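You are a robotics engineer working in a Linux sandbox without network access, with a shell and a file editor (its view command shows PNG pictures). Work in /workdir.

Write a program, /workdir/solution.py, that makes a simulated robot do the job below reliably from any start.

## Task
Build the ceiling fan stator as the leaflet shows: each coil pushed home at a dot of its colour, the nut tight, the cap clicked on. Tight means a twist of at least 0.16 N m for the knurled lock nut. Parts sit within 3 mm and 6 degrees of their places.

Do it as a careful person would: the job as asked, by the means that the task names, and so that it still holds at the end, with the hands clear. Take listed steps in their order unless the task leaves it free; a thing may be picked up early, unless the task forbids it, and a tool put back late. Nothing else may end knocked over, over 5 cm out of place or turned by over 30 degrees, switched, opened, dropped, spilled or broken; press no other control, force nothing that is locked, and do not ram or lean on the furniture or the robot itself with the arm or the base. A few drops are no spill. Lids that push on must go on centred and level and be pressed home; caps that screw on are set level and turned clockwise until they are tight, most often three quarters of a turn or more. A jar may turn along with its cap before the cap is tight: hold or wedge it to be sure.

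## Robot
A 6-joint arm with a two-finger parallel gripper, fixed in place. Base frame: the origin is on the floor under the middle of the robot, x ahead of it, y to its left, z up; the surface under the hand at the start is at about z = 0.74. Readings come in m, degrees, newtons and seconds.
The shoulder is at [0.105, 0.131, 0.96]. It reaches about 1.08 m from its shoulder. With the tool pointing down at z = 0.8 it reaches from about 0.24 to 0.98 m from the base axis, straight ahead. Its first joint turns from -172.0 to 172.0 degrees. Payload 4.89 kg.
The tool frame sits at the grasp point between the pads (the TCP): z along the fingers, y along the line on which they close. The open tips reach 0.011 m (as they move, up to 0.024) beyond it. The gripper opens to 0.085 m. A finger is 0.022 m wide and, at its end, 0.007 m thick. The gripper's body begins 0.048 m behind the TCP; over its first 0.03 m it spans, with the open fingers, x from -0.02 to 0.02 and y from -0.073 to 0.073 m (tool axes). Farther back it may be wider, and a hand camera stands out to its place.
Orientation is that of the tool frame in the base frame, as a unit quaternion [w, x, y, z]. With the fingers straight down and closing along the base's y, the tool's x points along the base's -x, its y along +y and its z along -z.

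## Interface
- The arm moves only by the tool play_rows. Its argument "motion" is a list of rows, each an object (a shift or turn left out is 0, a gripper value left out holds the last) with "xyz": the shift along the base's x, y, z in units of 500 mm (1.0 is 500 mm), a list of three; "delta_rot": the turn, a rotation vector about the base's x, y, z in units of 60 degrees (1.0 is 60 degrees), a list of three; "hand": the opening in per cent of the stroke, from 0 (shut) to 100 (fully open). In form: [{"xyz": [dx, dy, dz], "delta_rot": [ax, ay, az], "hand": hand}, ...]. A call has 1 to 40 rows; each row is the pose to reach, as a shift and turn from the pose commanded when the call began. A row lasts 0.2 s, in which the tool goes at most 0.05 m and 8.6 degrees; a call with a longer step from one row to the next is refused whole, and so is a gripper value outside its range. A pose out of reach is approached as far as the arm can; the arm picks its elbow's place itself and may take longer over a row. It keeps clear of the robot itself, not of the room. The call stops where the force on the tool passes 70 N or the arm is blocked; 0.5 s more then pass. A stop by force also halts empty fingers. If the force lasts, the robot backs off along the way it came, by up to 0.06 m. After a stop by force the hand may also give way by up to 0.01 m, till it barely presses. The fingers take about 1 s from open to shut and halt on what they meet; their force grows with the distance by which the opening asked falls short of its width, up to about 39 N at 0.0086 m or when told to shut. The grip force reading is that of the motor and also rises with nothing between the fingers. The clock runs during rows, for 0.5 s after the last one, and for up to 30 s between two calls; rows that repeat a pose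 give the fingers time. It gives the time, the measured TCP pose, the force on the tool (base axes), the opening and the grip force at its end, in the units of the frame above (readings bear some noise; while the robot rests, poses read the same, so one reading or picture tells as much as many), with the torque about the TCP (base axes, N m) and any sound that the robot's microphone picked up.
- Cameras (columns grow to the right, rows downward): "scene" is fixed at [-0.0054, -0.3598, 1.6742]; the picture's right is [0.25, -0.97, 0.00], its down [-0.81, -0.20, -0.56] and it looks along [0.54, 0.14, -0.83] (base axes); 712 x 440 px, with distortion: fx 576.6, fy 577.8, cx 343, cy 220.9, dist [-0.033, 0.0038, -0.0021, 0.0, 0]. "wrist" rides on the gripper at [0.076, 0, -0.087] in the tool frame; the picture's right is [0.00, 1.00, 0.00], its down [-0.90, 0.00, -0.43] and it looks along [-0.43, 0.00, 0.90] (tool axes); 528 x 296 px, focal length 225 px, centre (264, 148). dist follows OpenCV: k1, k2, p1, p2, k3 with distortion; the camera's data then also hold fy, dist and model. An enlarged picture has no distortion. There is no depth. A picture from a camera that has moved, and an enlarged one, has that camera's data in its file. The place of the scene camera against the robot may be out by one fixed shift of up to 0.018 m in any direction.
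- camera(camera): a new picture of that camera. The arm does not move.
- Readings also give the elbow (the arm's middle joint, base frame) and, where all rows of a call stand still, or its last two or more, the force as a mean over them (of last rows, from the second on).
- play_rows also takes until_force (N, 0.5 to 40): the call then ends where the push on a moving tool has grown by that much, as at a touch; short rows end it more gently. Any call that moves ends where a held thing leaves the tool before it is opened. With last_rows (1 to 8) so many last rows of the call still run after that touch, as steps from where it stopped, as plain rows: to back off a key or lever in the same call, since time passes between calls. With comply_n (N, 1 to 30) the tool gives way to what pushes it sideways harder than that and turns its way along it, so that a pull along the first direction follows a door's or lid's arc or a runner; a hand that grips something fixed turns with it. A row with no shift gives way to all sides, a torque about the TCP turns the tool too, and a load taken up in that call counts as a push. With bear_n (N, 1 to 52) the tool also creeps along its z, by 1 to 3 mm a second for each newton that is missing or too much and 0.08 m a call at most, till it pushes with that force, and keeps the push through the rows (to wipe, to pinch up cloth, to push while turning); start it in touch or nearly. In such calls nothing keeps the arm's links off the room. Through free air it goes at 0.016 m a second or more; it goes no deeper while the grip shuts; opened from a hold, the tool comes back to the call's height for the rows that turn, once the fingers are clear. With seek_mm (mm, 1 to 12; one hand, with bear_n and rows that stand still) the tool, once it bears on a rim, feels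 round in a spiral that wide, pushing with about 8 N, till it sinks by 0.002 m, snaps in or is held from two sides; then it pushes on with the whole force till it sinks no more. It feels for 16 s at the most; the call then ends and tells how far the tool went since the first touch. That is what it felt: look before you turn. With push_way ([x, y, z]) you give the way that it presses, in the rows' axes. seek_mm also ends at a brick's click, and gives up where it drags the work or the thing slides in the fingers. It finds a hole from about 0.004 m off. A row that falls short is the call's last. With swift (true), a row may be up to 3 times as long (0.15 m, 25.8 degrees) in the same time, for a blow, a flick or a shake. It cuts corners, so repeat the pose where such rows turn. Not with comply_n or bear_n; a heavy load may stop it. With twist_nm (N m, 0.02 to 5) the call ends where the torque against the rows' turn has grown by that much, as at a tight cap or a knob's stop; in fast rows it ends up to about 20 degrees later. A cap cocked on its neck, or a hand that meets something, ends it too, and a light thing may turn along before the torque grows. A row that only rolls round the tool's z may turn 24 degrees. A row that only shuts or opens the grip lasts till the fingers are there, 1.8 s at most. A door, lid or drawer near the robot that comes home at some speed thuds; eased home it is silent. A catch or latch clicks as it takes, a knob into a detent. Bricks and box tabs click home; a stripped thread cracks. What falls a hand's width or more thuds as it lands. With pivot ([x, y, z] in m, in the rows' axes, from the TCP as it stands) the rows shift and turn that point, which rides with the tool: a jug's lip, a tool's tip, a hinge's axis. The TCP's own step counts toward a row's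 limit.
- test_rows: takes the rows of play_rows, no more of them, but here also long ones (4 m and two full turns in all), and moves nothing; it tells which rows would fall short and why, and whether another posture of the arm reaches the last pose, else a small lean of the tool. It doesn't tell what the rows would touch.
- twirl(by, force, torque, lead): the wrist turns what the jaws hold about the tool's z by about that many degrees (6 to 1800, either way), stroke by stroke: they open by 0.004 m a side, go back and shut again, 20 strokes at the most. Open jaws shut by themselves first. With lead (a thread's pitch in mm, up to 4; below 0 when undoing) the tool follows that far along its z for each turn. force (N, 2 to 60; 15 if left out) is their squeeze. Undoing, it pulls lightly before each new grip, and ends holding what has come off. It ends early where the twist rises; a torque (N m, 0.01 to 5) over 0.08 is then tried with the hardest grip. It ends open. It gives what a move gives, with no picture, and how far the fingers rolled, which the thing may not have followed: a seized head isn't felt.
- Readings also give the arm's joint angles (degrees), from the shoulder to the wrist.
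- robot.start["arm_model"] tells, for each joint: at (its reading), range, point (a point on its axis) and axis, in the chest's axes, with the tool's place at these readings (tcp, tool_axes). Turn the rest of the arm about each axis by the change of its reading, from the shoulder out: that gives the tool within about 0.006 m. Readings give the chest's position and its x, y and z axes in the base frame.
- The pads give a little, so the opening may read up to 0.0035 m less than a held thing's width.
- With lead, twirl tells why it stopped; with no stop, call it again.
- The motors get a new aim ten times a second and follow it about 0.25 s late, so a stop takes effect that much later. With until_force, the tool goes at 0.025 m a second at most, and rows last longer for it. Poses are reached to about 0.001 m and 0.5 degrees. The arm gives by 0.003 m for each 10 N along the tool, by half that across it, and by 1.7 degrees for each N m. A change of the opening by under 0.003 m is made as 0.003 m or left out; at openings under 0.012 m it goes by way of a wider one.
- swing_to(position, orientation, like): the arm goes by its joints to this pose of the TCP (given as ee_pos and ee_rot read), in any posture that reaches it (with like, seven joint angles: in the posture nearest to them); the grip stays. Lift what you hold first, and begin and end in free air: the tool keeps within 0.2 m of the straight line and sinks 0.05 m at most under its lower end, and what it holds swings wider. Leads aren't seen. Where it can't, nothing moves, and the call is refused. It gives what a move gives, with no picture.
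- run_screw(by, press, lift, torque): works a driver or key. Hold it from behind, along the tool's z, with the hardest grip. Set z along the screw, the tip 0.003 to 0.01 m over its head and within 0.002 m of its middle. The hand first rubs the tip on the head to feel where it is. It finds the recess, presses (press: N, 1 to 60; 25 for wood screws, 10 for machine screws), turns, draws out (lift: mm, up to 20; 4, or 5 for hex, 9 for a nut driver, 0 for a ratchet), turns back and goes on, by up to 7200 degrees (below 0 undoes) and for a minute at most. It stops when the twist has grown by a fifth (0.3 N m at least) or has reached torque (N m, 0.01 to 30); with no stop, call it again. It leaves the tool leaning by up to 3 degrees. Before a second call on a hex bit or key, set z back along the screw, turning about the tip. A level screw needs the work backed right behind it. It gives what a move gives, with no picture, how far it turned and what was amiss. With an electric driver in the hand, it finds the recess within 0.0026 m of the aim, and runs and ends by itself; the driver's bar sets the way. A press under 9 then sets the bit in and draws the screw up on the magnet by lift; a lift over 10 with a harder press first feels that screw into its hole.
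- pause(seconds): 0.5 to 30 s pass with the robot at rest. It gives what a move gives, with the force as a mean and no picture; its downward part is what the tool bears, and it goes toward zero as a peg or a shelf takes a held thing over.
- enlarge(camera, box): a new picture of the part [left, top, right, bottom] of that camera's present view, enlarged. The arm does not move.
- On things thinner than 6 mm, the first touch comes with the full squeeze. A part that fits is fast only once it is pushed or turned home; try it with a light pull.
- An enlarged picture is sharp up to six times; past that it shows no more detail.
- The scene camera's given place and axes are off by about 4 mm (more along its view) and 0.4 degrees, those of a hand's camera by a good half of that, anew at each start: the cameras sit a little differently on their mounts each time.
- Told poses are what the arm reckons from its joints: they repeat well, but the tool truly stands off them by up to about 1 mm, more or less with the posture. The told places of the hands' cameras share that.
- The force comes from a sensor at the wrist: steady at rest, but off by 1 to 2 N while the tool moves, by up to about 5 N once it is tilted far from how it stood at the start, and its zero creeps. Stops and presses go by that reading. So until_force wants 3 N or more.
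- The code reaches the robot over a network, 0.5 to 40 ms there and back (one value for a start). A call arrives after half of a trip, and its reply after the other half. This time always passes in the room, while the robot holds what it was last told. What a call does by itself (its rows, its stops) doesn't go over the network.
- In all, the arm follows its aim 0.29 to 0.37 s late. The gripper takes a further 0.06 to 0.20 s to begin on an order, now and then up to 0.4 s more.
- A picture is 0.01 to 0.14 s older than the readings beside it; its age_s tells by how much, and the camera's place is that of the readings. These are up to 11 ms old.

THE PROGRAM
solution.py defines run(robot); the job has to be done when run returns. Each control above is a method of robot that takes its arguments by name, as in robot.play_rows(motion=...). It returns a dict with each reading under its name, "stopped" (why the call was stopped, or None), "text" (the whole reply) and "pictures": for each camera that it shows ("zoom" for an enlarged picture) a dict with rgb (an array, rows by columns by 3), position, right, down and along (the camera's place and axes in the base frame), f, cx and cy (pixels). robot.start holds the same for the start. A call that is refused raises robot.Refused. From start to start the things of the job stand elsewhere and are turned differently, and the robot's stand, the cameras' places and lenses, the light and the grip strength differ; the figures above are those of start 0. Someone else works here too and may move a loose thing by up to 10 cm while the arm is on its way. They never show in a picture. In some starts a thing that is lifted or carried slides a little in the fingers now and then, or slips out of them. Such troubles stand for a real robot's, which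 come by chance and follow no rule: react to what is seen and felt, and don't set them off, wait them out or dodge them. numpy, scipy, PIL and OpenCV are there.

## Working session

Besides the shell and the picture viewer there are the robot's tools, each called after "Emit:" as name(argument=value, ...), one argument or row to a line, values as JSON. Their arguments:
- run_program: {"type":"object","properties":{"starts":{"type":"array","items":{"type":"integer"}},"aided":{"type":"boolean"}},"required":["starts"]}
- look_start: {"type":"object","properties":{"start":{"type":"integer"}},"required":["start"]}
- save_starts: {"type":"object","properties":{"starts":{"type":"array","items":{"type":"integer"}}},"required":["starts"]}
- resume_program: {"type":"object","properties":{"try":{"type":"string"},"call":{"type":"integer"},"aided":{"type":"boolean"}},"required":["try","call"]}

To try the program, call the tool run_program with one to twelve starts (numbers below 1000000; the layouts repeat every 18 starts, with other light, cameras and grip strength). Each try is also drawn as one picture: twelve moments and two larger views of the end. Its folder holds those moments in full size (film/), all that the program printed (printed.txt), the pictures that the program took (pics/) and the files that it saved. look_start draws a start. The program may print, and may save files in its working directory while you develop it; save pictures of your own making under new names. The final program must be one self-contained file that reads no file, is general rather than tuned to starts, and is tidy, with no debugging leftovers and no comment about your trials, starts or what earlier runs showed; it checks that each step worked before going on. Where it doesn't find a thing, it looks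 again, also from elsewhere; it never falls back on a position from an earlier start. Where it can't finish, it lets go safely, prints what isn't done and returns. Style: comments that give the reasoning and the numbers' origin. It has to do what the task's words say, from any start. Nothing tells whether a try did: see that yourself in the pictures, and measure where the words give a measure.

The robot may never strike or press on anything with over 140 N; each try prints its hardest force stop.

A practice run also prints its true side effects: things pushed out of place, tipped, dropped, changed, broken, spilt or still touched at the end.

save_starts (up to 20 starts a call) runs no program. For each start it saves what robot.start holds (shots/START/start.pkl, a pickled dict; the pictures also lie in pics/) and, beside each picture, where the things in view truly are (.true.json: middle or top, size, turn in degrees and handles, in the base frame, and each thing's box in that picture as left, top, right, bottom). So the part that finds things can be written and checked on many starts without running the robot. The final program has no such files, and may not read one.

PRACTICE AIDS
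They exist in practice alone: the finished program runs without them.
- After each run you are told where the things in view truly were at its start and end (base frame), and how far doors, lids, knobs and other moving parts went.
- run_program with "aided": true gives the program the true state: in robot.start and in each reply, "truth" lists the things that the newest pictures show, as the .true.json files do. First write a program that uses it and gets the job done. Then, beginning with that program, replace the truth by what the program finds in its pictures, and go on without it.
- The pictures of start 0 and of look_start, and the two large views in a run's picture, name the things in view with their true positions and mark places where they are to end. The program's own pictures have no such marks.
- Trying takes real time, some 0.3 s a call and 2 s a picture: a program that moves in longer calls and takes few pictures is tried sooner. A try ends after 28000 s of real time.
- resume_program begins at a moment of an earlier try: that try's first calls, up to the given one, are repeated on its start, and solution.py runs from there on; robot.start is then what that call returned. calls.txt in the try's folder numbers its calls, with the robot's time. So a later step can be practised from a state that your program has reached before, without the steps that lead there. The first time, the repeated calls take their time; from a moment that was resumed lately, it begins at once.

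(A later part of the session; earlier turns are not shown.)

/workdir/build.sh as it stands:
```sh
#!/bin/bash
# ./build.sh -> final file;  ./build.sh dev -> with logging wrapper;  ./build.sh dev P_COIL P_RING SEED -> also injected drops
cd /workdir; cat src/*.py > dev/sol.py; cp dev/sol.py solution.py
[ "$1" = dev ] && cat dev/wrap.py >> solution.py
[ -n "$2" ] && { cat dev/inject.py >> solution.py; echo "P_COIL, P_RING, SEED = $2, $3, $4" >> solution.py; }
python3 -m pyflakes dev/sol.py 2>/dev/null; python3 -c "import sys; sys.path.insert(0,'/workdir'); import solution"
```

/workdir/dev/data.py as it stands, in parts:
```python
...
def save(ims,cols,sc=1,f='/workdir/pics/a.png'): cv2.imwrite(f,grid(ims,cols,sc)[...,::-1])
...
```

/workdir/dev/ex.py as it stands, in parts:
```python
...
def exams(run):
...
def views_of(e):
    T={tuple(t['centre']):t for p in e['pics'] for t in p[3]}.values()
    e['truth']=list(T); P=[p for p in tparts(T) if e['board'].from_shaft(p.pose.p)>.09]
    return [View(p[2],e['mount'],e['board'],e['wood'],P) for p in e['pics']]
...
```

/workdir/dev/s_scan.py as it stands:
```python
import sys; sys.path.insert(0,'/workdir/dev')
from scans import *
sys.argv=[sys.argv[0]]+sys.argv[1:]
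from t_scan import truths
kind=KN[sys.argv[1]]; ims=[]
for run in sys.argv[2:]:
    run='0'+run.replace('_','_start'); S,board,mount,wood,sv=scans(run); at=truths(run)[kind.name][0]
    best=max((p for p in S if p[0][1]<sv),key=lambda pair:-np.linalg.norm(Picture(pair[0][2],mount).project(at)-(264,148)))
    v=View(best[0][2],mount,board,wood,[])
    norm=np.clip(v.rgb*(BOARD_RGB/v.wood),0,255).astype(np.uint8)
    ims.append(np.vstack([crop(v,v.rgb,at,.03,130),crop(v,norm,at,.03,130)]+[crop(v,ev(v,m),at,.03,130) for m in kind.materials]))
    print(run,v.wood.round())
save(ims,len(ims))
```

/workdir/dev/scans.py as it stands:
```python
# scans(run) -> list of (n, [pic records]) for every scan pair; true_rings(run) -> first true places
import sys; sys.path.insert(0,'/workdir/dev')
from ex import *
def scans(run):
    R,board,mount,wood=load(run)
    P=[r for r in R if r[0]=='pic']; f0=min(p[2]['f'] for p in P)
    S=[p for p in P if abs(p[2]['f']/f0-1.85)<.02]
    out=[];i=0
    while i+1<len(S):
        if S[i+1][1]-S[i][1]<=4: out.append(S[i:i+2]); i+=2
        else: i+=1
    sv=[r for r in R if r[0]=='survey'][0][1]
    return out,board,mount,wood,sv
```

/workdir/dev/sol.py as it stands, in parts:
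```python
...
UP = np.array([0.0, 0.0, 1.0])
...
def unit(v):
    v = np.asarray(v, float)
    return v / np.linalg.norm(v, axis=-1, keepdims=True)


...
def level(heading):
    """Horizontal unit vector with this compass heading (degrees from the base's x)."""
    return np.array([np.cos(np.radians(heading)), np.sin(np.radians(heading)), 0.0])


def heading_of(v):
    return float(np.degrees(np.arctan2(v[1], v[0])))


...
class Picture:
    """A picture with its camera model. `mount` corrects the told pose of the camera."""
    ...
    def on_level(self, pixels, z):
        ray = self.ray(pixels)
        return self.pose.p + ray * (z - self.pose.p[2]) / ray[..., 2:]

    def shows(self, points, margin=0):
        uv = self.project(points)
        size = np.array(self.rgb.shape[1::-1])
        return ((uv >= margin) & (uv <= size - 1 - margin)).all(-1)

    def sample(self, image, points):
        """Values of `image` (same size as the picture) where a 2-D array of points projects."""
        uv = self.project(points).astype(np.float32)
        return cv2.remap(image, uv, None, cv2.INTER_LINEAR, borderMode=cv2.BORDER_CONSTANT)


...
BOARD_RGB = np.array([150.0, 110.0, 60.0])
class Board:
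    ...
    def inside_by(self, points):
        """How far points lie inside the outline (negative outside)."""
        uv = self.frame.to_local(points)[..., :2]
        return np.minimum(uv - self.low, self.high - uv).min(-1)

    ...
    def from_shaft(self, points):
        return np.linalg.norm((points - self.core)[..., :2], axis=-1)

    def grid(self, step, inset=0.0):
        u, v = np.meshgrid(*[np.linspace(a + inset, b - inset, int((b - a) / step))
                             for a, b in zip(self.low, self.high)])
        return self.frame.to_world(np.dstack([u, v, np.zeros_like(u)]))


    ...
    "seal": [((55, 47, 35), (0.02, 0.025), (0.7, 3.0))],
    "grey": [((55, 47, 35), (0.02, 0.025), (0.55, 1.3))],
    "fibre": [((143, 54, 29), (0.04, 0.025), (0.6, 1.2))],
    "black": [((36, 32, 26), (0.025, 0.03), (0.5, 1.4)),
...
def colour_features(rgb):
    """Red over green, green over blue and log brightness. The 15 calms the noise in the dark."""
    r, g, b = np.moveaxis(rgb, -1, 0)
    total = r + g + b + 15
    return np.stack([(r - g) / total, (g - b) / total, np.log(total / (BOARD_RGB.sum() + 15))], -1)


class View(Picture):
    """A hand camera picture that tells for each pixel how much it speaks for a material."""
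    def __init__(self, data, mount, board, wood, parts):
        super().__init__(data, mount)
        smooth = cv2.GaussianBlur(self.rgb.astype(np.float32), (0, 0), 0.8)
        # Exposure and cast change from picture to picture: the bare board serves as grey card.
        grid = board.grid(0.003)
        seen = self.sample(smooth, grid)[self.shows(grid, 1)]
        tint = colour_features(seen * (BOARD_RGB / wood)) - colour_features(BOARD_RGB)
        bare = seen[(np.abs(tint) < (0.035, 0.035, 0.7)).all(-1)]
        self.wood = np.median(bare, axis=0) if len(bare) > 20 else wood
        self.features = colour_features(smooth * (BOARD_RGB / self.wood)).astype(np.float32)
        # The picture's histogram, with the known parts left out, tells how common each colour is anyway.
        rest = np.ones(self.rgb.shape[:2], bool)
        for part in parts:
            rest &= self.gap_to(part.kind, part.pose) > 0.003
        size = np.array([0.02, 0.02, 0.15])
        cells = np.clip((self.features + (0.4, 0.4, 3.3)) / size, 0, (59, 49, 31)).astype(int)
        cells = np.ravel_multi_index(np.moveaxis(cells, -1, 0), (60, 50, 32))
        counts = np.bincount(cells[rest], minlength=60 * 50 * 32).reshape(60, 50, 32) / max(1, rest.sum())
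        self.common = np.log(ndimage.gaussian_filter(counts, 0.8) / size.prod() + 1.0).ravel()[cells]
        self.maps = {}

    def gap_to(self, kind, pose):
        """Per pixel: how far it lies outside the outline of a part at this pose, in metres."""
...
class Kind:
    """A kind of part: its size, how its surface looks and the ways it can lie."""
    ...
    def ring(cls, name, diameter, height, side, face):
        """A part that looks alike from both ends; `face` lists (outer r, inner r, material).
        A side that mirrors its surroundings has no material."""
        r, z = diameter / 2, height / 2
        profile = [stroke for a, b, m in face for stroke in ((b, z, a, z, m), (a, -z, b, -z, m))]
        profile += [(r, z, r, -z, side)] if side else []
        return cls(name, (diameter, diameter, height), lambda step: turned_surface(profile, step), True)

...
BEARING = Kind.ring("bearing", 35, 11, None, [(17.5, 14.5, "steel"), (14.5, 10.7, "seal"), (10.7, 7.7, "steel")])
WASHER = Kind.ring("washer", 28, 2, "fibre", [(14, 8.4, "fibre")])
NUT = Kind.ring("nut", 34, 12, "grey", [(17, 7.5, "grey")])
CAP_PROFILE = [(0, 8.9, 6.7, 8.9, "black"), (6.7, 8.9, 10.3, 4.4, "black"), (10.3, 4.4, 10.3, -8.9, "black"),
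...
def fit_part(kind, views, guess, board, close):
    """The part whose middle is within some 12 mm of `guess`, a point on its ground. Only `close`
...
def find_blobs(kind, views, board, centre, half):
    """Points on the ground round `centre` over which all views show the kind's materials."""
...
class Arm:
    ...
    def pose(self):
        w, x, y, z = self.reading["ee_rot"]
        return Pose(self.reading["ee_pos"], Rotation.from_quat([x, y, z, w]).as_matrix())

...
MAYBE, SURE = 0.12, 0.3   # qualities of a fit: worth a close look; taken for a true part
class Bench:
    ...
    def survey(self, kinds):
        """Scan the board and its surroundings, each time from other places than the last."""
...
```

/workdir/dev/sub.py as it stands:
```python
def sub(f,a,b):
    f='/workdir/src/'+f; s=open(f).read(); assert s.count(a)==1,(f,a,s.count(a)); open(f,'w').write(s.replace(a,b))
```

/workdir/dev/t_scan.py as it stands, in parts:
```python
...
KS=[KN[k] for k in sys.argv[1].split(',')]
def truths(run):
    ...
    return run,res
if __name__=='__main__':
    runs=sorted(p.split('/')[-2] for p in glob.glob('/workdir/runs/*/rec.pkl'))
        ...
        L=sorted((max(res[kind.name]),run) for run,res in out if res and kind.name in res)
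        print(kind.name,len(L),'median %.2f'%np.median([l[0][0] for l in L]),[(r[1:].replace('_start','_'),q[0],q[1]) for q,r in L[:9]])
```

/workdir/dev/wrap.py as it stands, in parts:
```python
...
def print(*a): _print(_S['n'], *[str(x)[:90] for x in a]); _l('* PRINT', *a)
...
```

View /workdir/pics/a.png

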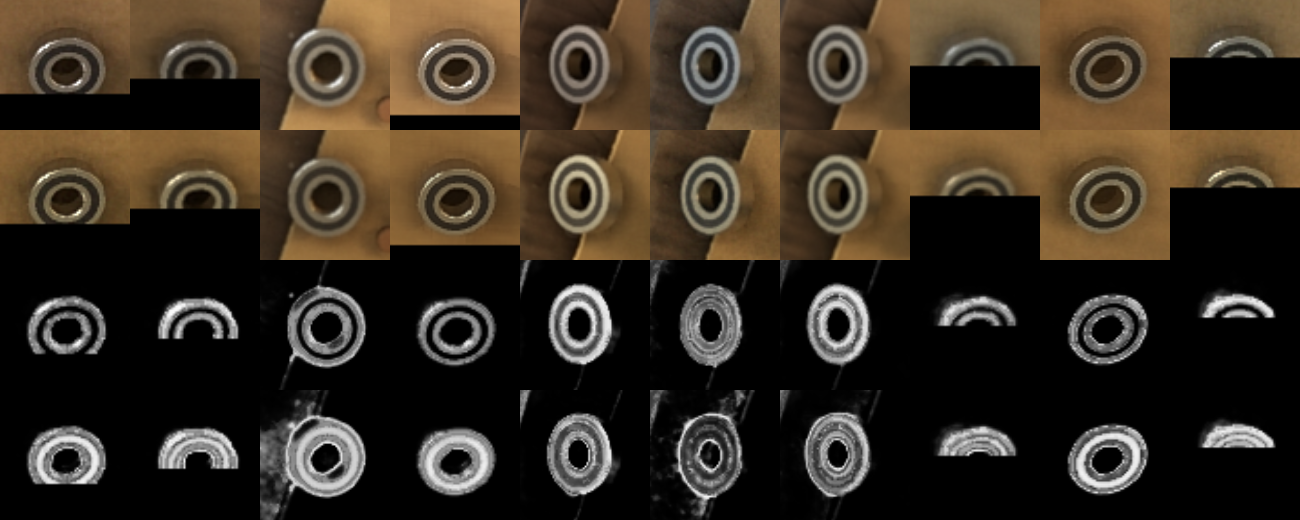

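```bash
cd /workdir && python dev/s_scan.py nut 21_56 18_52 19_0 19_15 17_0 19_4 21_55 18_25 18_23 21_61 >/dev/null; cp pics/a.png pics/b.png; cat > /tmp/a3.py <<'E'
import sys; sys.path.insert(0,'/workdir/dev')
from scans import *
ims=[]
for run,ranges in (('021_start60',((0,41),(1030,1060))),('021_start70',((0,41),(675,710)))):
    S,board,mount,wood,sv=scans(run)
    g=board.grid(.004,inset=-.12)
    for a,b in ranges:
        cnt=0
        for pair in S:
            if a<=pair[0][1]<=b: cnt=cnt+np.all([Picture(p[2],mount).shows(g,30) for p in pair],axis=0)
        im=np.dstack([np.minimum(cnt,3)*80]*3).astype(np.uint8)
        im[np.abs(board.inside_by(g))<.002]=(255,0,0); im[np.abs(board.from_shaft(g)-.075)<.002]=(0,255,0)
        ims.append(im)
save(ims,2,2.5)
import cv2
A=cv2.imread('/workdir/pics/a.png');B=cv2.imread('/workdir/pics/b.png')
save([B[...,::-1],A[...,::-1]],1)
E
python /tmp/a3.py
```

```text
(no output)
```

View /workdir/pics/a.png

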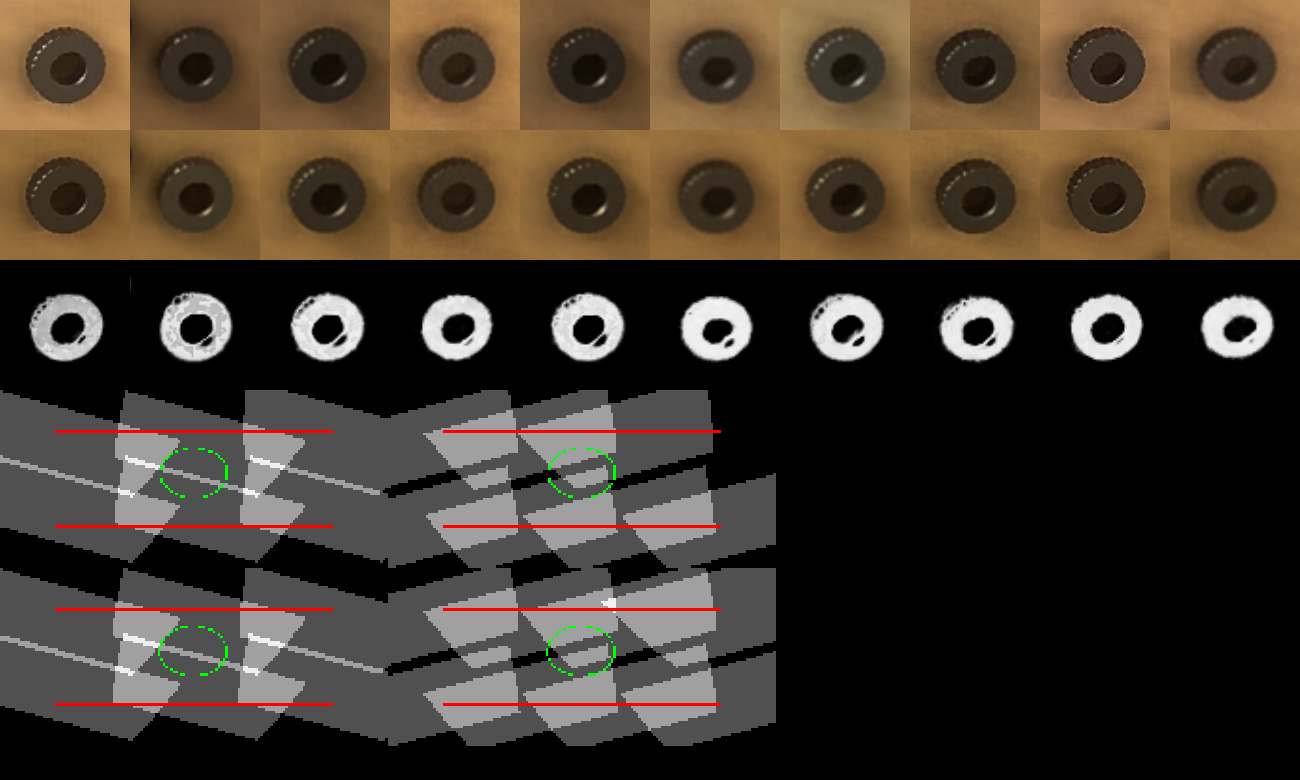

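```bash
cd /workdir && cat > /tmp/a4.py <<'E'
import sys; sys.path.insert(0,'/workdir/dev')
from scans import *
runs=sorted(p.split('/')[-2] for p in glob.glob('/workdir/runs/*/rec.pkl'))
for kind in (NUT,BEARING):
  face={};side=[]
  for run in runs:
    try: E=[e for e in exams(run) if e['kind'] is kind and e['res'] is not None and e['res'][3] and abs(e['res'][1][2,2])>.99]
    except Exception as x: continue
    for e in E[:1]:
        V=views_of(e); p=e['res'][0]
        for v in V:
            img=cv2.GaussianBlur(v.rgb.astype(np.float32),(0,0),.8)*(BOARD_RGB/v.wood).astype(np.float32)
            d=unit((v.pose.p-p)*(1,1,0)); hd=heading_of(d)
            for r in range(5,20):
                pts=np.array([[p+level(h)*r/1000+UP*kind.half[2] for h in range(0,360,15)]])
                face.setdefault(r,[]).append(v.sample(img,pts)[0])
            if unit(v.pose.p-p)[2]<.9:
                pts=np.array([[p+level(hd+h)*kind.half[0]+UP*z for h in range(-40,41,5) for z in (-.003,0,.002)]])
                side.append(v.sample(img,pts)[0])
  print(kind.name)
  def st(a):
    a=np.vstack(a); f=colour_features(a); m=np.median(a,axis=0)
    return m.round(), np.percentile(f,[10,50,90],axis=0).T.round(3).tolist(), np.percentile(a.sum(1)/m.sum(),[5,95]).round(2)
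  for r in face: print(r,*st(face[r]))
  print('side',len(side),*st(side))
E
python /tmp/a4.py
```

```text
nut
5 [28. 19.  8.] [[0.114, 0.13, 0.151], [0.131, 0.148, 0.167], [-1.974, -1.571, -1.309]] [0.47 1.48]
6 [30. 20.  9.] [[0.108, 0.128, 0.151], [0.124, 0.146, 0.166], [-2.097, -1.502, -1.246]] [0.33 1.44]
7 [35. 25. 13.] [[0.079, 0.113, 0.138], [0.101, 0.133, 0.153], [-2.05, -1.333, -0.944]] [0.28 2.03]
8 [49. 39. 26.] [[0.044, 0.07, 0.092], [0.076, 0.098, 0.119], [-1.302, -0.96, -0.26]] [0.6 2.8]
9 [59. 49. 35.] [[0.046, 0.058, 0.067], [0.081, 0.09, 0.097], [-0.846, -0.749, -0.449]] [0.87 1.7 ]
10 [58. 49. 34.] [[0.051, 0.059, 0.066], [0.087, 0.092, 0.097], [-0.832, -0.761, -0.684]] [0.9  1.12]
11 [58. 49. 34.] [[0.051, 0.059, 0.066], [0.087, 0.093, 0.097], [-0.834, -0.763, -0.686]] [0.9  1.12]
12 [58. 49. 34.] [[0.051, 0.059, 0.066], [0.088, 0.093, 0.097], [-0.836, -0.763, -0.686]] [0.9  1.12]
13 [58. 49. 34.] [[0.051, 0.059, 0.066], [0.088, 0.093, 0.098], [-0.837, -0.764, -0.687]] [0.9  1.12]
14 [58. 49. 34.] [[0.051, 0.059, 0.066], [0.088, 0.093, 0.098], [-0.838, -0.764, -0.688]] [0.9  1.12]
15 [58. 49. 34.] [[0.053, 0.061, 0.07], [0.089, 0.095, 0.101], [-0.837, -0.764, -0.686]] [0.9  1.13]
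16 [64. 51. 34.] [[0.057, 0.078, 0.096], [0.09, 0.107, 0.121], [-0.818, -0.711, -0.492]] [0.87 1.44]
17 [82. 62. 37.] [[0.079, 0.105, 0.117], [0.106, 0.13, 0.139], [-0.783, -0.532, -0.254]] [0.71 1.43]
18 [95. 69. 38.] [[0.105, 0.119, 0.133], [0.132, 0.142, 0.153], [-0.868, -0.437, -0.204]] [0.53 1.35]
19 [103.  75.  41.] [[0.109, 0.121, 0.137], [0.136, 0.145, 0.157], [-0.813, -0.354, -0.173]] [0.47 1.27]
side 30 [47. 32. 16.] [[0.114, 0.133, 0.152], [0.132, 0.152, 0.172], [-1.301, -1.109, -0.919]] [0.74 1.39]
bearing
5 [35. 25. 12.] [[0.102, 0.122, 0.146], [0.123, 0.144, 0.163], [-1.945, -1.35, -0.781]] [0.38 2.06]
6 [40. 28. 14.] [[0.09, 0.119, 0.147], [0.109, 0.14, 0.161], [-2.054, -1.245, -0.659]] [0.26 2.05]
7 [62. 48. 29.] [[0.046, 0.085, 0.123], [0.077, 0.114, 0.143], [-1.634, -0.785, -0.131]] [0.27 2.52]
8 [102.  89.  65.] [[0.025, 0.047, 0.062], [0.058, 0.084, 0.097], [-0.559, -0.209, 0.462]] [0.6  2.28]
9 [118. 105.  78.] [[0.032, 0.041, 0.05], [0.071, 0.082, 0.088], [-0.145, -0.059, 0.144]] [0.9  1.39]
10 [112. 100.  75.] [[0.034, 0.041, 0.049], [0.074, 0.08, 0.087], [-0.211, -0.102, -0.006]] [0.86 1.15]
11 [70. 62. 47.] [[0.036, 0.044, 0.053], [0.068, 0.075, 0.081], [-0.78, -0.545, -0.314]] [0.74 1.38]
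12 [51. 44. 35.] [[0.035, 0.044, 0.053], [0.057, 0.063, 0.071], [-0.905, -0.839, -0.778]] [0.91 1.1 ]
13 [50. 44. 35.] [[0.035, 0.044, 0.052], [0.056, 0.062, 0.068], [-0.911, -0.846, -0.793]] [0.91 1.08]
14 [61. 53. 40.] [[0.037, 0.045, 0.055], [0.066, 0.074, 0.08], [-0.856, -0.685, -0.47]] [0.8  1.35]
15 [105.  93.  71.] [[0.034, 0.041, 0.049], [0.074, 0.08, 0.085], [-0.306, -0.166, -0.035]] [0.81 1.2 ]
16 [117. 103.  77.] [[0.035, 0.044, 0.053], [0.075, 0.084, 0.09], [-0.149, -0.07, 0.043]] [0.9  1.22]
17 [117.  98.  69.] [[0.033, 0.059, 0.079], [0.066, 0.094, 0.11], [-0.228, -0.113, 0.344]] [0.85 1.84]
18 [104.  80.  48.] [[0.066, 0.101, 0.117], [0.093, 0.128, 0.142], [-0.543, -0.303, -0.089]] [0.69 1.45]
19 [103.  76.  43.] [[0.102, 0.118, 0.132], [0.127, 0.143, 0.154], [-0.643, -0.349, -0.189]] [0.63 1.26]
side 33 [98. 71. 38.] [[0.113, 0.123, 0.136], [0.138, 0.149, 0.159], [-0.587, -0.41, -0.303]] [0.71 1.15]
```

```bash
cd /workdir && cat > dev/t_survey.py <<'E'
# replay the first survey for some kinds: true qualities and false positives (before any rivalry)
import sys; sys.path.insert(0,'/workdir/dev')
from scans import *
from t_scan import truths, KS
import multiprocessing as mp
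def one(run):
    try: S,board,mount,wood,sv=scans(run)
    except Exception: return run,None
    T=truths(run); found=[]
    for pair in S:
        if pair[0][1]>sv: break
        V=[View(p[2],mount,board,wood,[]) for p in pair]
        target=V[0].on_level(np.array([264.,148]),board.top)
        for kind in KS:
            for guess in find_blobs(kind,V,board,target,.26)[:12]:
                if board.inside_by(guess)>-.16 and all(v.shows(guess,10) for v in V):
                    pt=fit_part(kind,V,guess,board,False)
                    if board.from_shaft(pt.pose.p)<.012: continue
                    on=[n for n,(at,_) in T.items() if np.linalg.norm((at-pt.pose.p)[:2])<.012]
                    found.append((kind.name,round(pt.quality,2),on[0] if on else None,round(float(board.inside_by(pt.pose.p)),3),pair[0][1],pt.pose.p.round(3).tolist()))
    return run,(found,list(T))
if __name__=='__main__':
    runs=sorted(p.split('/')[-2] for p in glob.glob('/workdir/runs/*/rec.pkl'))
    with mp.Pool(2) as P: out=[o for o in P.map(one,runs,1) if o[1]]
    sh=lambda r:r[1:].replace('_start','_')
    for kind in KS:
        k=kind.name
        L=sorted((max([f[1] for f in F if f[0]==k and f[2]==k],default=-1),sh(run)) for run,(F,T) in out if k in T)
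        print(k,len(L),'median %.2f'%np.median([l[0] for l in L]),L[:8])
        X=sorted([(f[1],f[2],f[3],sh(run)) for run,(F,T) in out for f in F if f[0]==k and f[2]!=k and k in T and f[1]>MAYBE],key=lambda x:-x[0])
        print('    false >maybe',len(X),'>sure',sum(x[0]>SURE for x in X),X[:7])
    pickle.dump(out,open('/tmp/survey.pkl','wb'))
E
export OMP_NUM_THREADS=1 OPENBLAS_NUM_THREADS=1; time python dev/t_survey.py "joint cup,spacer,bearing,washer,nut,cap"; cat dev/t_exam.py
```

```text
joint cup 53 median 0.70 [(-1, '15_4'), (0.54, '21_55'), (0.55, '21_72'), (0.59, '18_32'), (0.61, '19_5'), (0.62, '17_0'), (0.62, '17_5'), (0.62, '19_0')]
    false >maybe 54 >sure 23 [(0.6, None, -0.069, '19_2'), (0.58, None, -0.068, '20_2'), (0.55, None, -0.068, '13_2'), (0.54, None, 0.096, '17_12'), (0.51, None, -0.066, '19_17'), (0.5, None, -0.066, '21_61'), (0.46, None, 0.135, '17_16')]
spacer 53 median 0.56 [(-1, '15_4'), (0.45, '19_15'), (0.45, '19_4'), (0.45, '21_55'), (0.45, '21_68'), (0.46, '18_30'), (0.47, '19_17'), (0.47, '20_4')]
    false >maybe 0 >sure 0 []
bearing 53 median 0.52 [(-1, '15_4'), (-1, '17_16'), (-1, '18_52'), (-1, '21_70'), (0.24, '21_66'), (0.25, '18_38'), (0.29, '20_2'), (0.29, '21_56')]
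    false >maybe 32 >sure 3 [(0.5, None, 0.066, '17_6'), (0.34, None, 0.059, '17_3'), (0.32, None, 0.058, '19_13'), (0.29, None, 0.062, '18_32'), (0.26, None, 0.063, '21_60'), (0.26, None, -0.095, '21_66'), (0.24, None, -0.125, '21_60')]
washer 53 median 0.82 [(-1, '15_4'), (0.79, '21_66'), (0.8, '17_10'), (0.8, '17_13'), (0.8, '17_16'), (0.8, '19_1'), (0.8, '21_61'), (0.81, '17_15')]
    false >maybe 51 >sure 0 [(0.27, None, 0.064, '20_4'), (0.26, None, 0.065, '21_55'), (0.26, None, 0.081, '21_56'), (0.25, None, 0.05, '18_37'), (0.25, None, 0.069, '19_3'), (0.25, None, 0.068, '19_4'), (0.25, None, 0.069, '19_8')]
nut 30 median 0.33 [(0.22, '21_56'), (0.23, '18_52'), (0.27, '21_55'), (0.28, '18_25'), (0.29, '18_28'), (0.29, '18_32'), (0.29, '19_4'), (0.3, '18_38')]
    false >maybe 17 >sure 0 [(0.3, None, -0.09, '17_13'), (0.3, None, -0.091, '19_13'), (0.3, None, -0.121, '21_64'), (0.26, None, -0.067, '17_0'), (0.26, None, -0.068, '21_72'), (0.25, 'cap', 0.001, '18_24'), (0.25, None, -0.066, '19_0')]
cap 30 median 0.65 [(0.43, '21_68'), (0.57, '19_15'), (0.58, '17_0'), (0.58, '21_61'), (0.59, '19_0'), (0.6, '18_30'), (0.6, '18_52'), (0.6, '19_4')]
    false >maybe 120 >sure 10 [(0.39, None, -0.11, '18_29'), (0.37, 'nut', 0.064, '18_32'), (0.35, None, -0.107, '21_55'), (0.33, None, -0.105, '17_3'), (0.33, None, -0.094, '18_38'), (0.32, None, -0.075, '18_32'), (0.32, None, -0.107, '18_37')]
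# refit all recorded close looks;  prints error vs truth and quality
import os; os.environ['OMP_NUM_THREADS']='1'; os.environ['OPENBLAS_NUM_THREADS']='1'
import sys; sys.path.insert(0,'/workdir/dev')
from ex import *
from multiprocessing import Pool
cv2.setNumThreads(1)
def one(run):
    out=[]; seen=[]
    for e in exams(run):
        key=(e['kind'].name,tuple((e['guess']*100).round()))
        if key in seen: continue
        seen.append(key)
        V=views_of(e); k=e['kind']; b=e['board']
        g=e['res'][0] if e['res'] else e['guess']
        part=fit_part(k,V,np.r_[g[:2],b.support(g)],b,True)
        T=[t for t in e['truth'] if NAME.get(t['name'],t['name'])==k.name and np.linalg.norm(part.pose.p-t['centre'])<.03]
        t=T[0] if T else None
        out.append((run,e['n'],k.name,part.pose.p,part.pose.R,part.quality,part.resting,t,b.from_shaft(part.pose.p),e['res'] and e['res'][2]))
    return out
if __name__=='__main__':
    runs=sorted(r.split('/')[-2] for pat in sys.argv[1:] for r in glob.glob(f'/workdir/runs/{pat}/rec.pkl'))
    O=sum(Pool(2).map(one,runs,1),[]); pickle.dump(O,open('/tmp/exam.pkl','wb'))
real	3m39.826s
user	7m1.523s
sys	0m10.130s
```

```bash
cd /workdir && for s in 65 66; do echo "=== $s"; grep -n '^\* ' runs/021_start$s/log.txt | grep -v -E 'MOUNTED|\* load|coil' | cut -c1-200 | tail -32|head -24; done; grep -n -B3 -A12 'INJECT joint' runs/021_start66/log.txt | cut -c1-220
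```

```text
=== 65
871:* pick joint cup final False tilt -38 w 11.0 open 58.1 gap -4.9 skew 43 lean 0 then -31 roll 101
878:* set_down [0.877, -0.12, 0.799] 0.0s
884:* let go joint cup [104.0, 214.2, -43.1]
894:* examine joint cup [0.875, -0.132, 0.778] tilt 90 yaw 24 q 1.00 rest 1 -> joint cup [0.877, -0.128, 0.799] tilt 17 yaw 94 q 0.33 rest 0 [] 0.9s
895:* pick joint cup final False tilt 0 w 56.0 open 68.0 gap 10.7 skew 0 lean 0 then 17 roll -21
902:* PRINT Trying again: the fingers did not close on the joint cup
910:* examine joint cup [0.877, -0.128, 0.799] tilt 17 yaw 94 q 0.33 rest 0 -> joint cup [0.876, -0.129, 0.799] tilt 20 yaw 76 q 0.44 rest 0 [] 1.0s
911:* pick joint cup final False tilt -0 w 56.0 open 68.0 gap 9.0 skew 0 lean -5 then 19 roll 5
918:* PRINT Trying again: the fingers did not close on the joint cup
926:* examine joint cup [0.876, -0.129, 0.799] tilt 20 yaw 76 q 0.44 rest 0 -> joint cup [0.875, -0.129, 0.8] tilt 20 yaw 106 q 0.41 rest 0 [] 0.9s
927:* pick joint cup final False tilt -0 w 56.0 open 68.0 gap 12.0 skew 0 lean -14 then 15 roll 28
934:* PRINT Trying again: the fingers did not close on the joint cup
942:* examine joint cup [0.875, -0.129, 0.8] tilt 20 yaw 106 q 0.41 rest 0 -> joint cup [0.874, -0.13, 0.8] tilt 21 yaw 108 q 0.40 rest 0 [] 1.0s
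943:* pick joint cup final False tilt 0 w 56.0 open 68.0 gap 7.0 skew 0 lean 15 then 16 roll -67
950:* PRINT Trying again: the fingers did not close on the joint cup
958:* examine joint cup [0.874, -0.13, 0.8] tilt 21 yaw 108 q 0.40 rest 0 -> joint cup [0.874, -0.13, 0.801] tilt 21 yaw 107 q 0.38 rest 0 [] 0.9s
959:* pick joint cup final False tilt -10 w 56.0 open 68.0 gap 4.8 skew 0 lean 5 then 10 roll -47
966:* PRINT Trying again: the fingers did not close on the joint cup
974:* examine joint cup [0.874, -0.13, 0.801] tilt 21 yaw 107 q 0.38 rest 0 -> joint cup [0.873, -0.13, 0.801] tilt 20 yaw 106 q 0.43 rest 0 [] 0.9s
975:* pick joint cup final False tilt -20 w 56.0 open 68.0 gap 8.4 skew 0 lean -0 then -40 roll 160
983:* PRINT Trying again: the fingers did not close on the joint cup
992:* examine joint cup [0.873, -0.13, 0.801] tilt 20 yaw 106 q 0.43 rest 0 -> joint cup [0.874, -0.13, 0.801] tilt 20 yaw 107 q 0.41 rest 0 [] 1.0s
993:* pick joint cup final False tilt 19 w 56.0 open 68.0 gap 9.1 skew 0 lean -14 then 35 roll 19
1000:* PRINT Trying again: the fingers did not close on the joint cup
=== 66
15:* stator [700.1, -276.0, 815.6] 44.79 [-1.88, -2.49, -2.04, 0.56, -0.96, 0.68]
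42:* survey 27.9s cloud 15186 board [-311.0, -125.0] [310.0, 165.0]
172:* set_down [0.711, -0.087, 0.784] 0.0s
286:* set_down [0.825, -0.16, 0.784] 0.0s
492:* set_down [0.742, -0.037, 0.785] 0.0s
514:* set_down [0.772, -0.007, 0.781] 0.0s
535:* set_down [0.779, -0.04, 0.776] 0.0s
636:* examine joint cup [0.644, -0.394, 0.757] tilt 0 yaw 180 q 0.65 rest 1 -> joint cup [0.643, -0.393, 0.757] tilt 0 yaw -100 q 0.86 rest 1 [('joint cup', [0.1, -0.4, 0.4], -55.0, 0)] 0.9s
637:* pick joint cup final True tilt -0 w 56.0 open 68.0 gap 10.0 skew 0 lean 0 then -0 roll 45
649:* INJECT joint cup from shaft 0 z 0.896 [0.7, -0.276, 0.896]
650:* PRINT Trying again: the part slipped out of the fingers
667:* examine joint cup [0.931, 0.024, 0.764] tilt 46 yaw -120 q 0.31 rest 0 -> None None 1.5s
674:* examine joint cup [0.705, -0.515, 0.762] tilt 41 yaw -59 q 0.17 rest 0 -> None None 1.4s
707:* survey 6.2s cloud 24195 board [-311.0, -125.0] [310.0, 165.0]
740:* survey 3.9s cloud 25355 board [-311.0, -125.0] [310.0, 165.0]
761:* examine joint cup [0.931, 0.024, 0.764] tilt 48 yaw -120 q 0.34 rest 0 -> None None 1.5s
768:* examine joint cup [0.704, -0.515, 0.763] tilt 43 yaw -41 q 0.15 rest 0 -> None None 0.9s
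769:* PRINT Gave up: no loose joint cup is to be seen. Not done: joint cup, spacer, bearing, washer, nut, cap, last check
772:* END [('red', 59.3, -6.6, 0), ('red', 58.8, -6.6, 0), ('yel', 58.7, -6.6, 0), ('yel', 59.9, -6.6, 0), ('blu', 58.8, -6.6, 0), ('blu', 59.3, -6.6, 0), ('red', 58.3, -6.6, 0), ('red', 60.1, -6.6, 0
646-#540 866.1 play_ 8  [0.7007, -0.2752, 0.9229] [-0.3, -0.6, -0.1] 0.0 0.0554 38.7 
647-#541 868.9 play_ 11  [0.7009, -0.2758, 0.8955] [-0.2, -0.6, -0.1] 0.03 0.0637 0.1 
648-#542 870.7 play_ 1  [0.7007, -0.2764, 0.8963] [-1.6, -2.1, 1.4] 0.04 0.0119 39.8 
649:* INJECT joint cup from shaft 0 z 0.896 [0.7, -0.276, 0.896]
650-* PRINT Trying again: the part slipped out of the fingers
651-#543 871.6 play_ 4  [0.7007, -0.2756, 0.9358] [-0.1, -0.4, -0.6] 0.01 0.0 29.6 ['stopped in row 4: the held thing left the tool; the commanded pose is now the measured one']
652-#544 872.8 play_ 3  [0.7006, -0.2767, 0.9355] [0.0, -0.2, 0.0] 0.0 0.0 30.3 
653-#545 874.3 play_ 4  [0.6852, -0.3024, 1.0161] [0.2, -0.6, -0.2] 0.01 0.0853 0.1 
654-#546 enlarge
655-#547 875.7 play_ 4  [0.7108, -0.2477, 1.0161] [-0.2, -0.5, -0.1] 0.02 0.0853 0.0 
656-#548 enlarge
657-#549 879.3 play_ 10  [0.9343, 0.0489, 0.9311] [0.1, -1.0, -0.4] 0.01 0.0853 0.0 
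658-#550 enlarge
659-#551 880.8 play_ 4  [0.9341, -0.0009, 0.9318] [0.4, -0.6, -0.3] 0.03 0.0853 0.2 
660-#552 enlarge
661-#553 882.4 play_ 5  [0.9331, -0.1164, 0.931] [0.3, -0.6, -0.4] 0.02 0.0853 0.0 
```

```bash
cd /workdir && cat dev/s_exam.py dev/sub.py; python - <<'E'
import sys; sys.path.insert(0,'/workdir/dev')
from sub import sub
sub('34_parts.py','''    "grey": [((55, 47, 35), (0.02, 0.025), (0.55, 1.3))],
''','''    "grey": [((57, 48, 34), (0.02, 0.025), (0.55, 1.3))],
    "knurl": [((57, 48, 34), (0.02, 0.025), (0.55, 1.3)),
              ((47, 32, 16), (0.025, 0.025), (0.7, 1.3))],      # lit by the wood
''')
sub('34_parts.py','''NUT = Kind.ring("nut", 34, 12, "grey", [(17, 7.5, "grey")])''','''NUT = Kind.ring("nut", 34, 12, "knurl", [(16.4, 8.6, "grey")])''')
sub('34_parts.py','''        # The picture's histogram, with the known parts left out, tells how common each colour is anyway.
        rest = np.ones(self.rgb.shape[:2], bool)
        for part in parts:
            rest &= self.gap_to(part.kind, part.pose) > 0.003
''','''        # The picture's histogram tells how common each colour is anyway. Known parts are left out, and
        # what lies far from the board counts little, or a grey floor would hide the steel.
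        pixels = np.dstack(np.meshgrid(*map(np.arange, self.rgb.shape[1::-1])))
        weight = np.interp(board.inside_by(self.on_level(pixels, board.top)), (-0.05, -0.025), (0.1, 1.0))
        for part in parts:
            weight *= self.gap_to(part.kind, part.pose) > 0.003
''')
sub('34_parts.py','''        counts = np.bincount(cells[rest], minlength=60 * 50 * 32).reshape(60, 50, 32) / max(1, rest.sum())
''','''        counts = np.bincount(cells.ravel(), weight.ravel(), 60 * 50 * 32).reshape(60, 50, 32) / (weight.sum() + 1)
''')
E
cp dev/sol.py /tmp/sol_021.py; export OMP_NUM_THREADS=1 OPENBLAS_NUM_THREADS=1;  ./build.sh; time python dev/t_survey.py "joint cup,spacer,bearing,washer,nut,cap"
```

```text
import pickle,numpy as np
O=pickle.load(open('/tmp/exam.pkl','rb')); K={}
for run,n,name,p,R,q,rest,t,r,old in O:
    if t and r>.08:
        d=(p-t['centre'])*1000; yaw=np.degrees(np.arctan2(R[1,0],R[0,0]))
        dy=(yaw-t['yaw']+90)%180-90 if 'coil' in name and t['tilt']%180==0 else 0
        K.setdefault(name,[]).append((q,np.hypot(*d[:2]),abs(d[2]),abs(dy)))
        if np.hypot(*d[:2])>2.2 or abs(d[2])>1.2 or abs(dy)>3 or q<.42 or (t['tilt']%90==0)!=rest: print('ODD',run,n,name,d.round(1),round(dy,1),round(q,2),rest,t['tilt'])
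    else: print('  other',run,n,name,p.round(3),'r %.3f'%r,round(q,2),old and round(old,2))
for k,v in K.items(): v=np.array(v); print(k,len(v),'q',np.percentile(v[:,0],[0,10,50]).round(2),'err',np.median(v[:,1:],0).round(1),v[:,1:].max(0).round(1))
def sub(f,a,b):
    f='/workdir/src/'+f; s=open(f).read(); assert s.count(a)==1,(f,a,s.count(a)); open(f,'w').write(s.replace(a,b))
joint cup 53 median 0.81 [(-1, '15_4'), (0.67, '21_72'), (0.72, '17_0'), (0.72, '19_0'), (0.74, '21_55'), (0.76, '19_5'), (0.77, '17_5'), (0.78, '18_23')]
    false >maybe 152 >sure 39 [(0.67, None, -0.069, '19_2'), (0.66, None, -0.068, '20_2'), (0.61, None, -0.068, '13_2'), (0.57, None, -0.066, '21_61'), (0.55, None, -0.066, '19_17'), (0.53, None, -0.065, '18_29'), (0.52, None, -0.066, '17_15')]
spacer 53 median 0.52 [(-1, '15_4'), (0.39, '19_15'), (0.41, '21_55'), (0.41, '21_68'), (0.42, '18_30'), (0.42, '19_17'), (0.42, '19_4'), (0.43, '17_15')]
    false >maybe 4 >sure 0 [(0.15, None, -0.055, '21_56'), (0.14, None, -0.066, '18_28'), (0.14, None, -0.068, '19_15'), (0.13, None, -0.066, '17_10')]
bearing 53 median 0.77 [(-1, '15_4'), (0.27, '21_70'), (0.45, '17_16'), (0.49, '18_52'), (0.63, '21_66'), (0.67, '21_56'), (0.68, '13_2'), (0.68, '17_12')]
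    false >maybe 44 >sure 6 [(0.58, None, 0.064, '17_3'), (0.47, None, 0.058, '17_13'), (0.46, None, 0.058, '19_13'), (0.43, None, 0.066, '18_24'), (0.37, None, 0.062, '17_6'), (0.31, None, -0.115, '18_30'), (0.3, None, -0.12, '18_28')]
washer 53 median 0.81 [(-1, '15_4'), (0.76, '21_66'), (0.77, '17_10'), (0.77, '19_1'), (0.78, '17_13'), (0.78, '18_25'), (0.78, '18_37'), (0.78, '19_17')]
    false >maybe 39 >sure 0 [(0.27, None, 0.065, '19_4'), (0.27, None, 0.064, '20_4'), (0.25, None, 0.05, '18_37'), (0.25, None, 0.065, '21_55'), (0.25, None, 0.004, '21_56'), (0.24, None, 0.068, '18_37'), (0.24, None, 0.069, '19_3')]
nut 30 median 0.63 [(0.55, '18_30'), (0.58, '19_4'), (0.59, '19_8'), (0.59, '21_72'), (0.6, '17_0'), (0.6, '17_9'), (0.6, '18_23'), (0.6, '18_24')]
    false >maybe 150 >sure 83 [(0.65, None, -0.028, '18_38'), (0.65, None, -0.027, '21_68'), (0.61, None, -0.029, '21_56'), (0.6, None, -0.029, '19_2'), (0.6, None, -0.021, '21_68'), (0.58, None, -0.076, '17_9'), (0.57, None, -0.029, '17_13')]
cap 30 median 0.67 [(0.54, '19_15'), (0.55, '21_61'), (0.57, '21_68'), (0.58, '19_4'), (0.59, '17_3'), (0.59, '19_3'), (0.6, '18_28'), (0.6, '19_8')]
    false >maybe 159 >sure 36 [(0.45, None, -0.061, '18_23'), (0.45, None, -0.11, '18_29'), (0.43, None, -0.107, '21_55'), (0.42, None, -0.105, '19_17'), (0.41, None, -0.075, '18_32'), (0.41, None, -0.074, '21_68'), (0.38, None, -0.107, '18_37')]
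real	6m11.360s
user	11m37.294s
sys	0m18.233s
```

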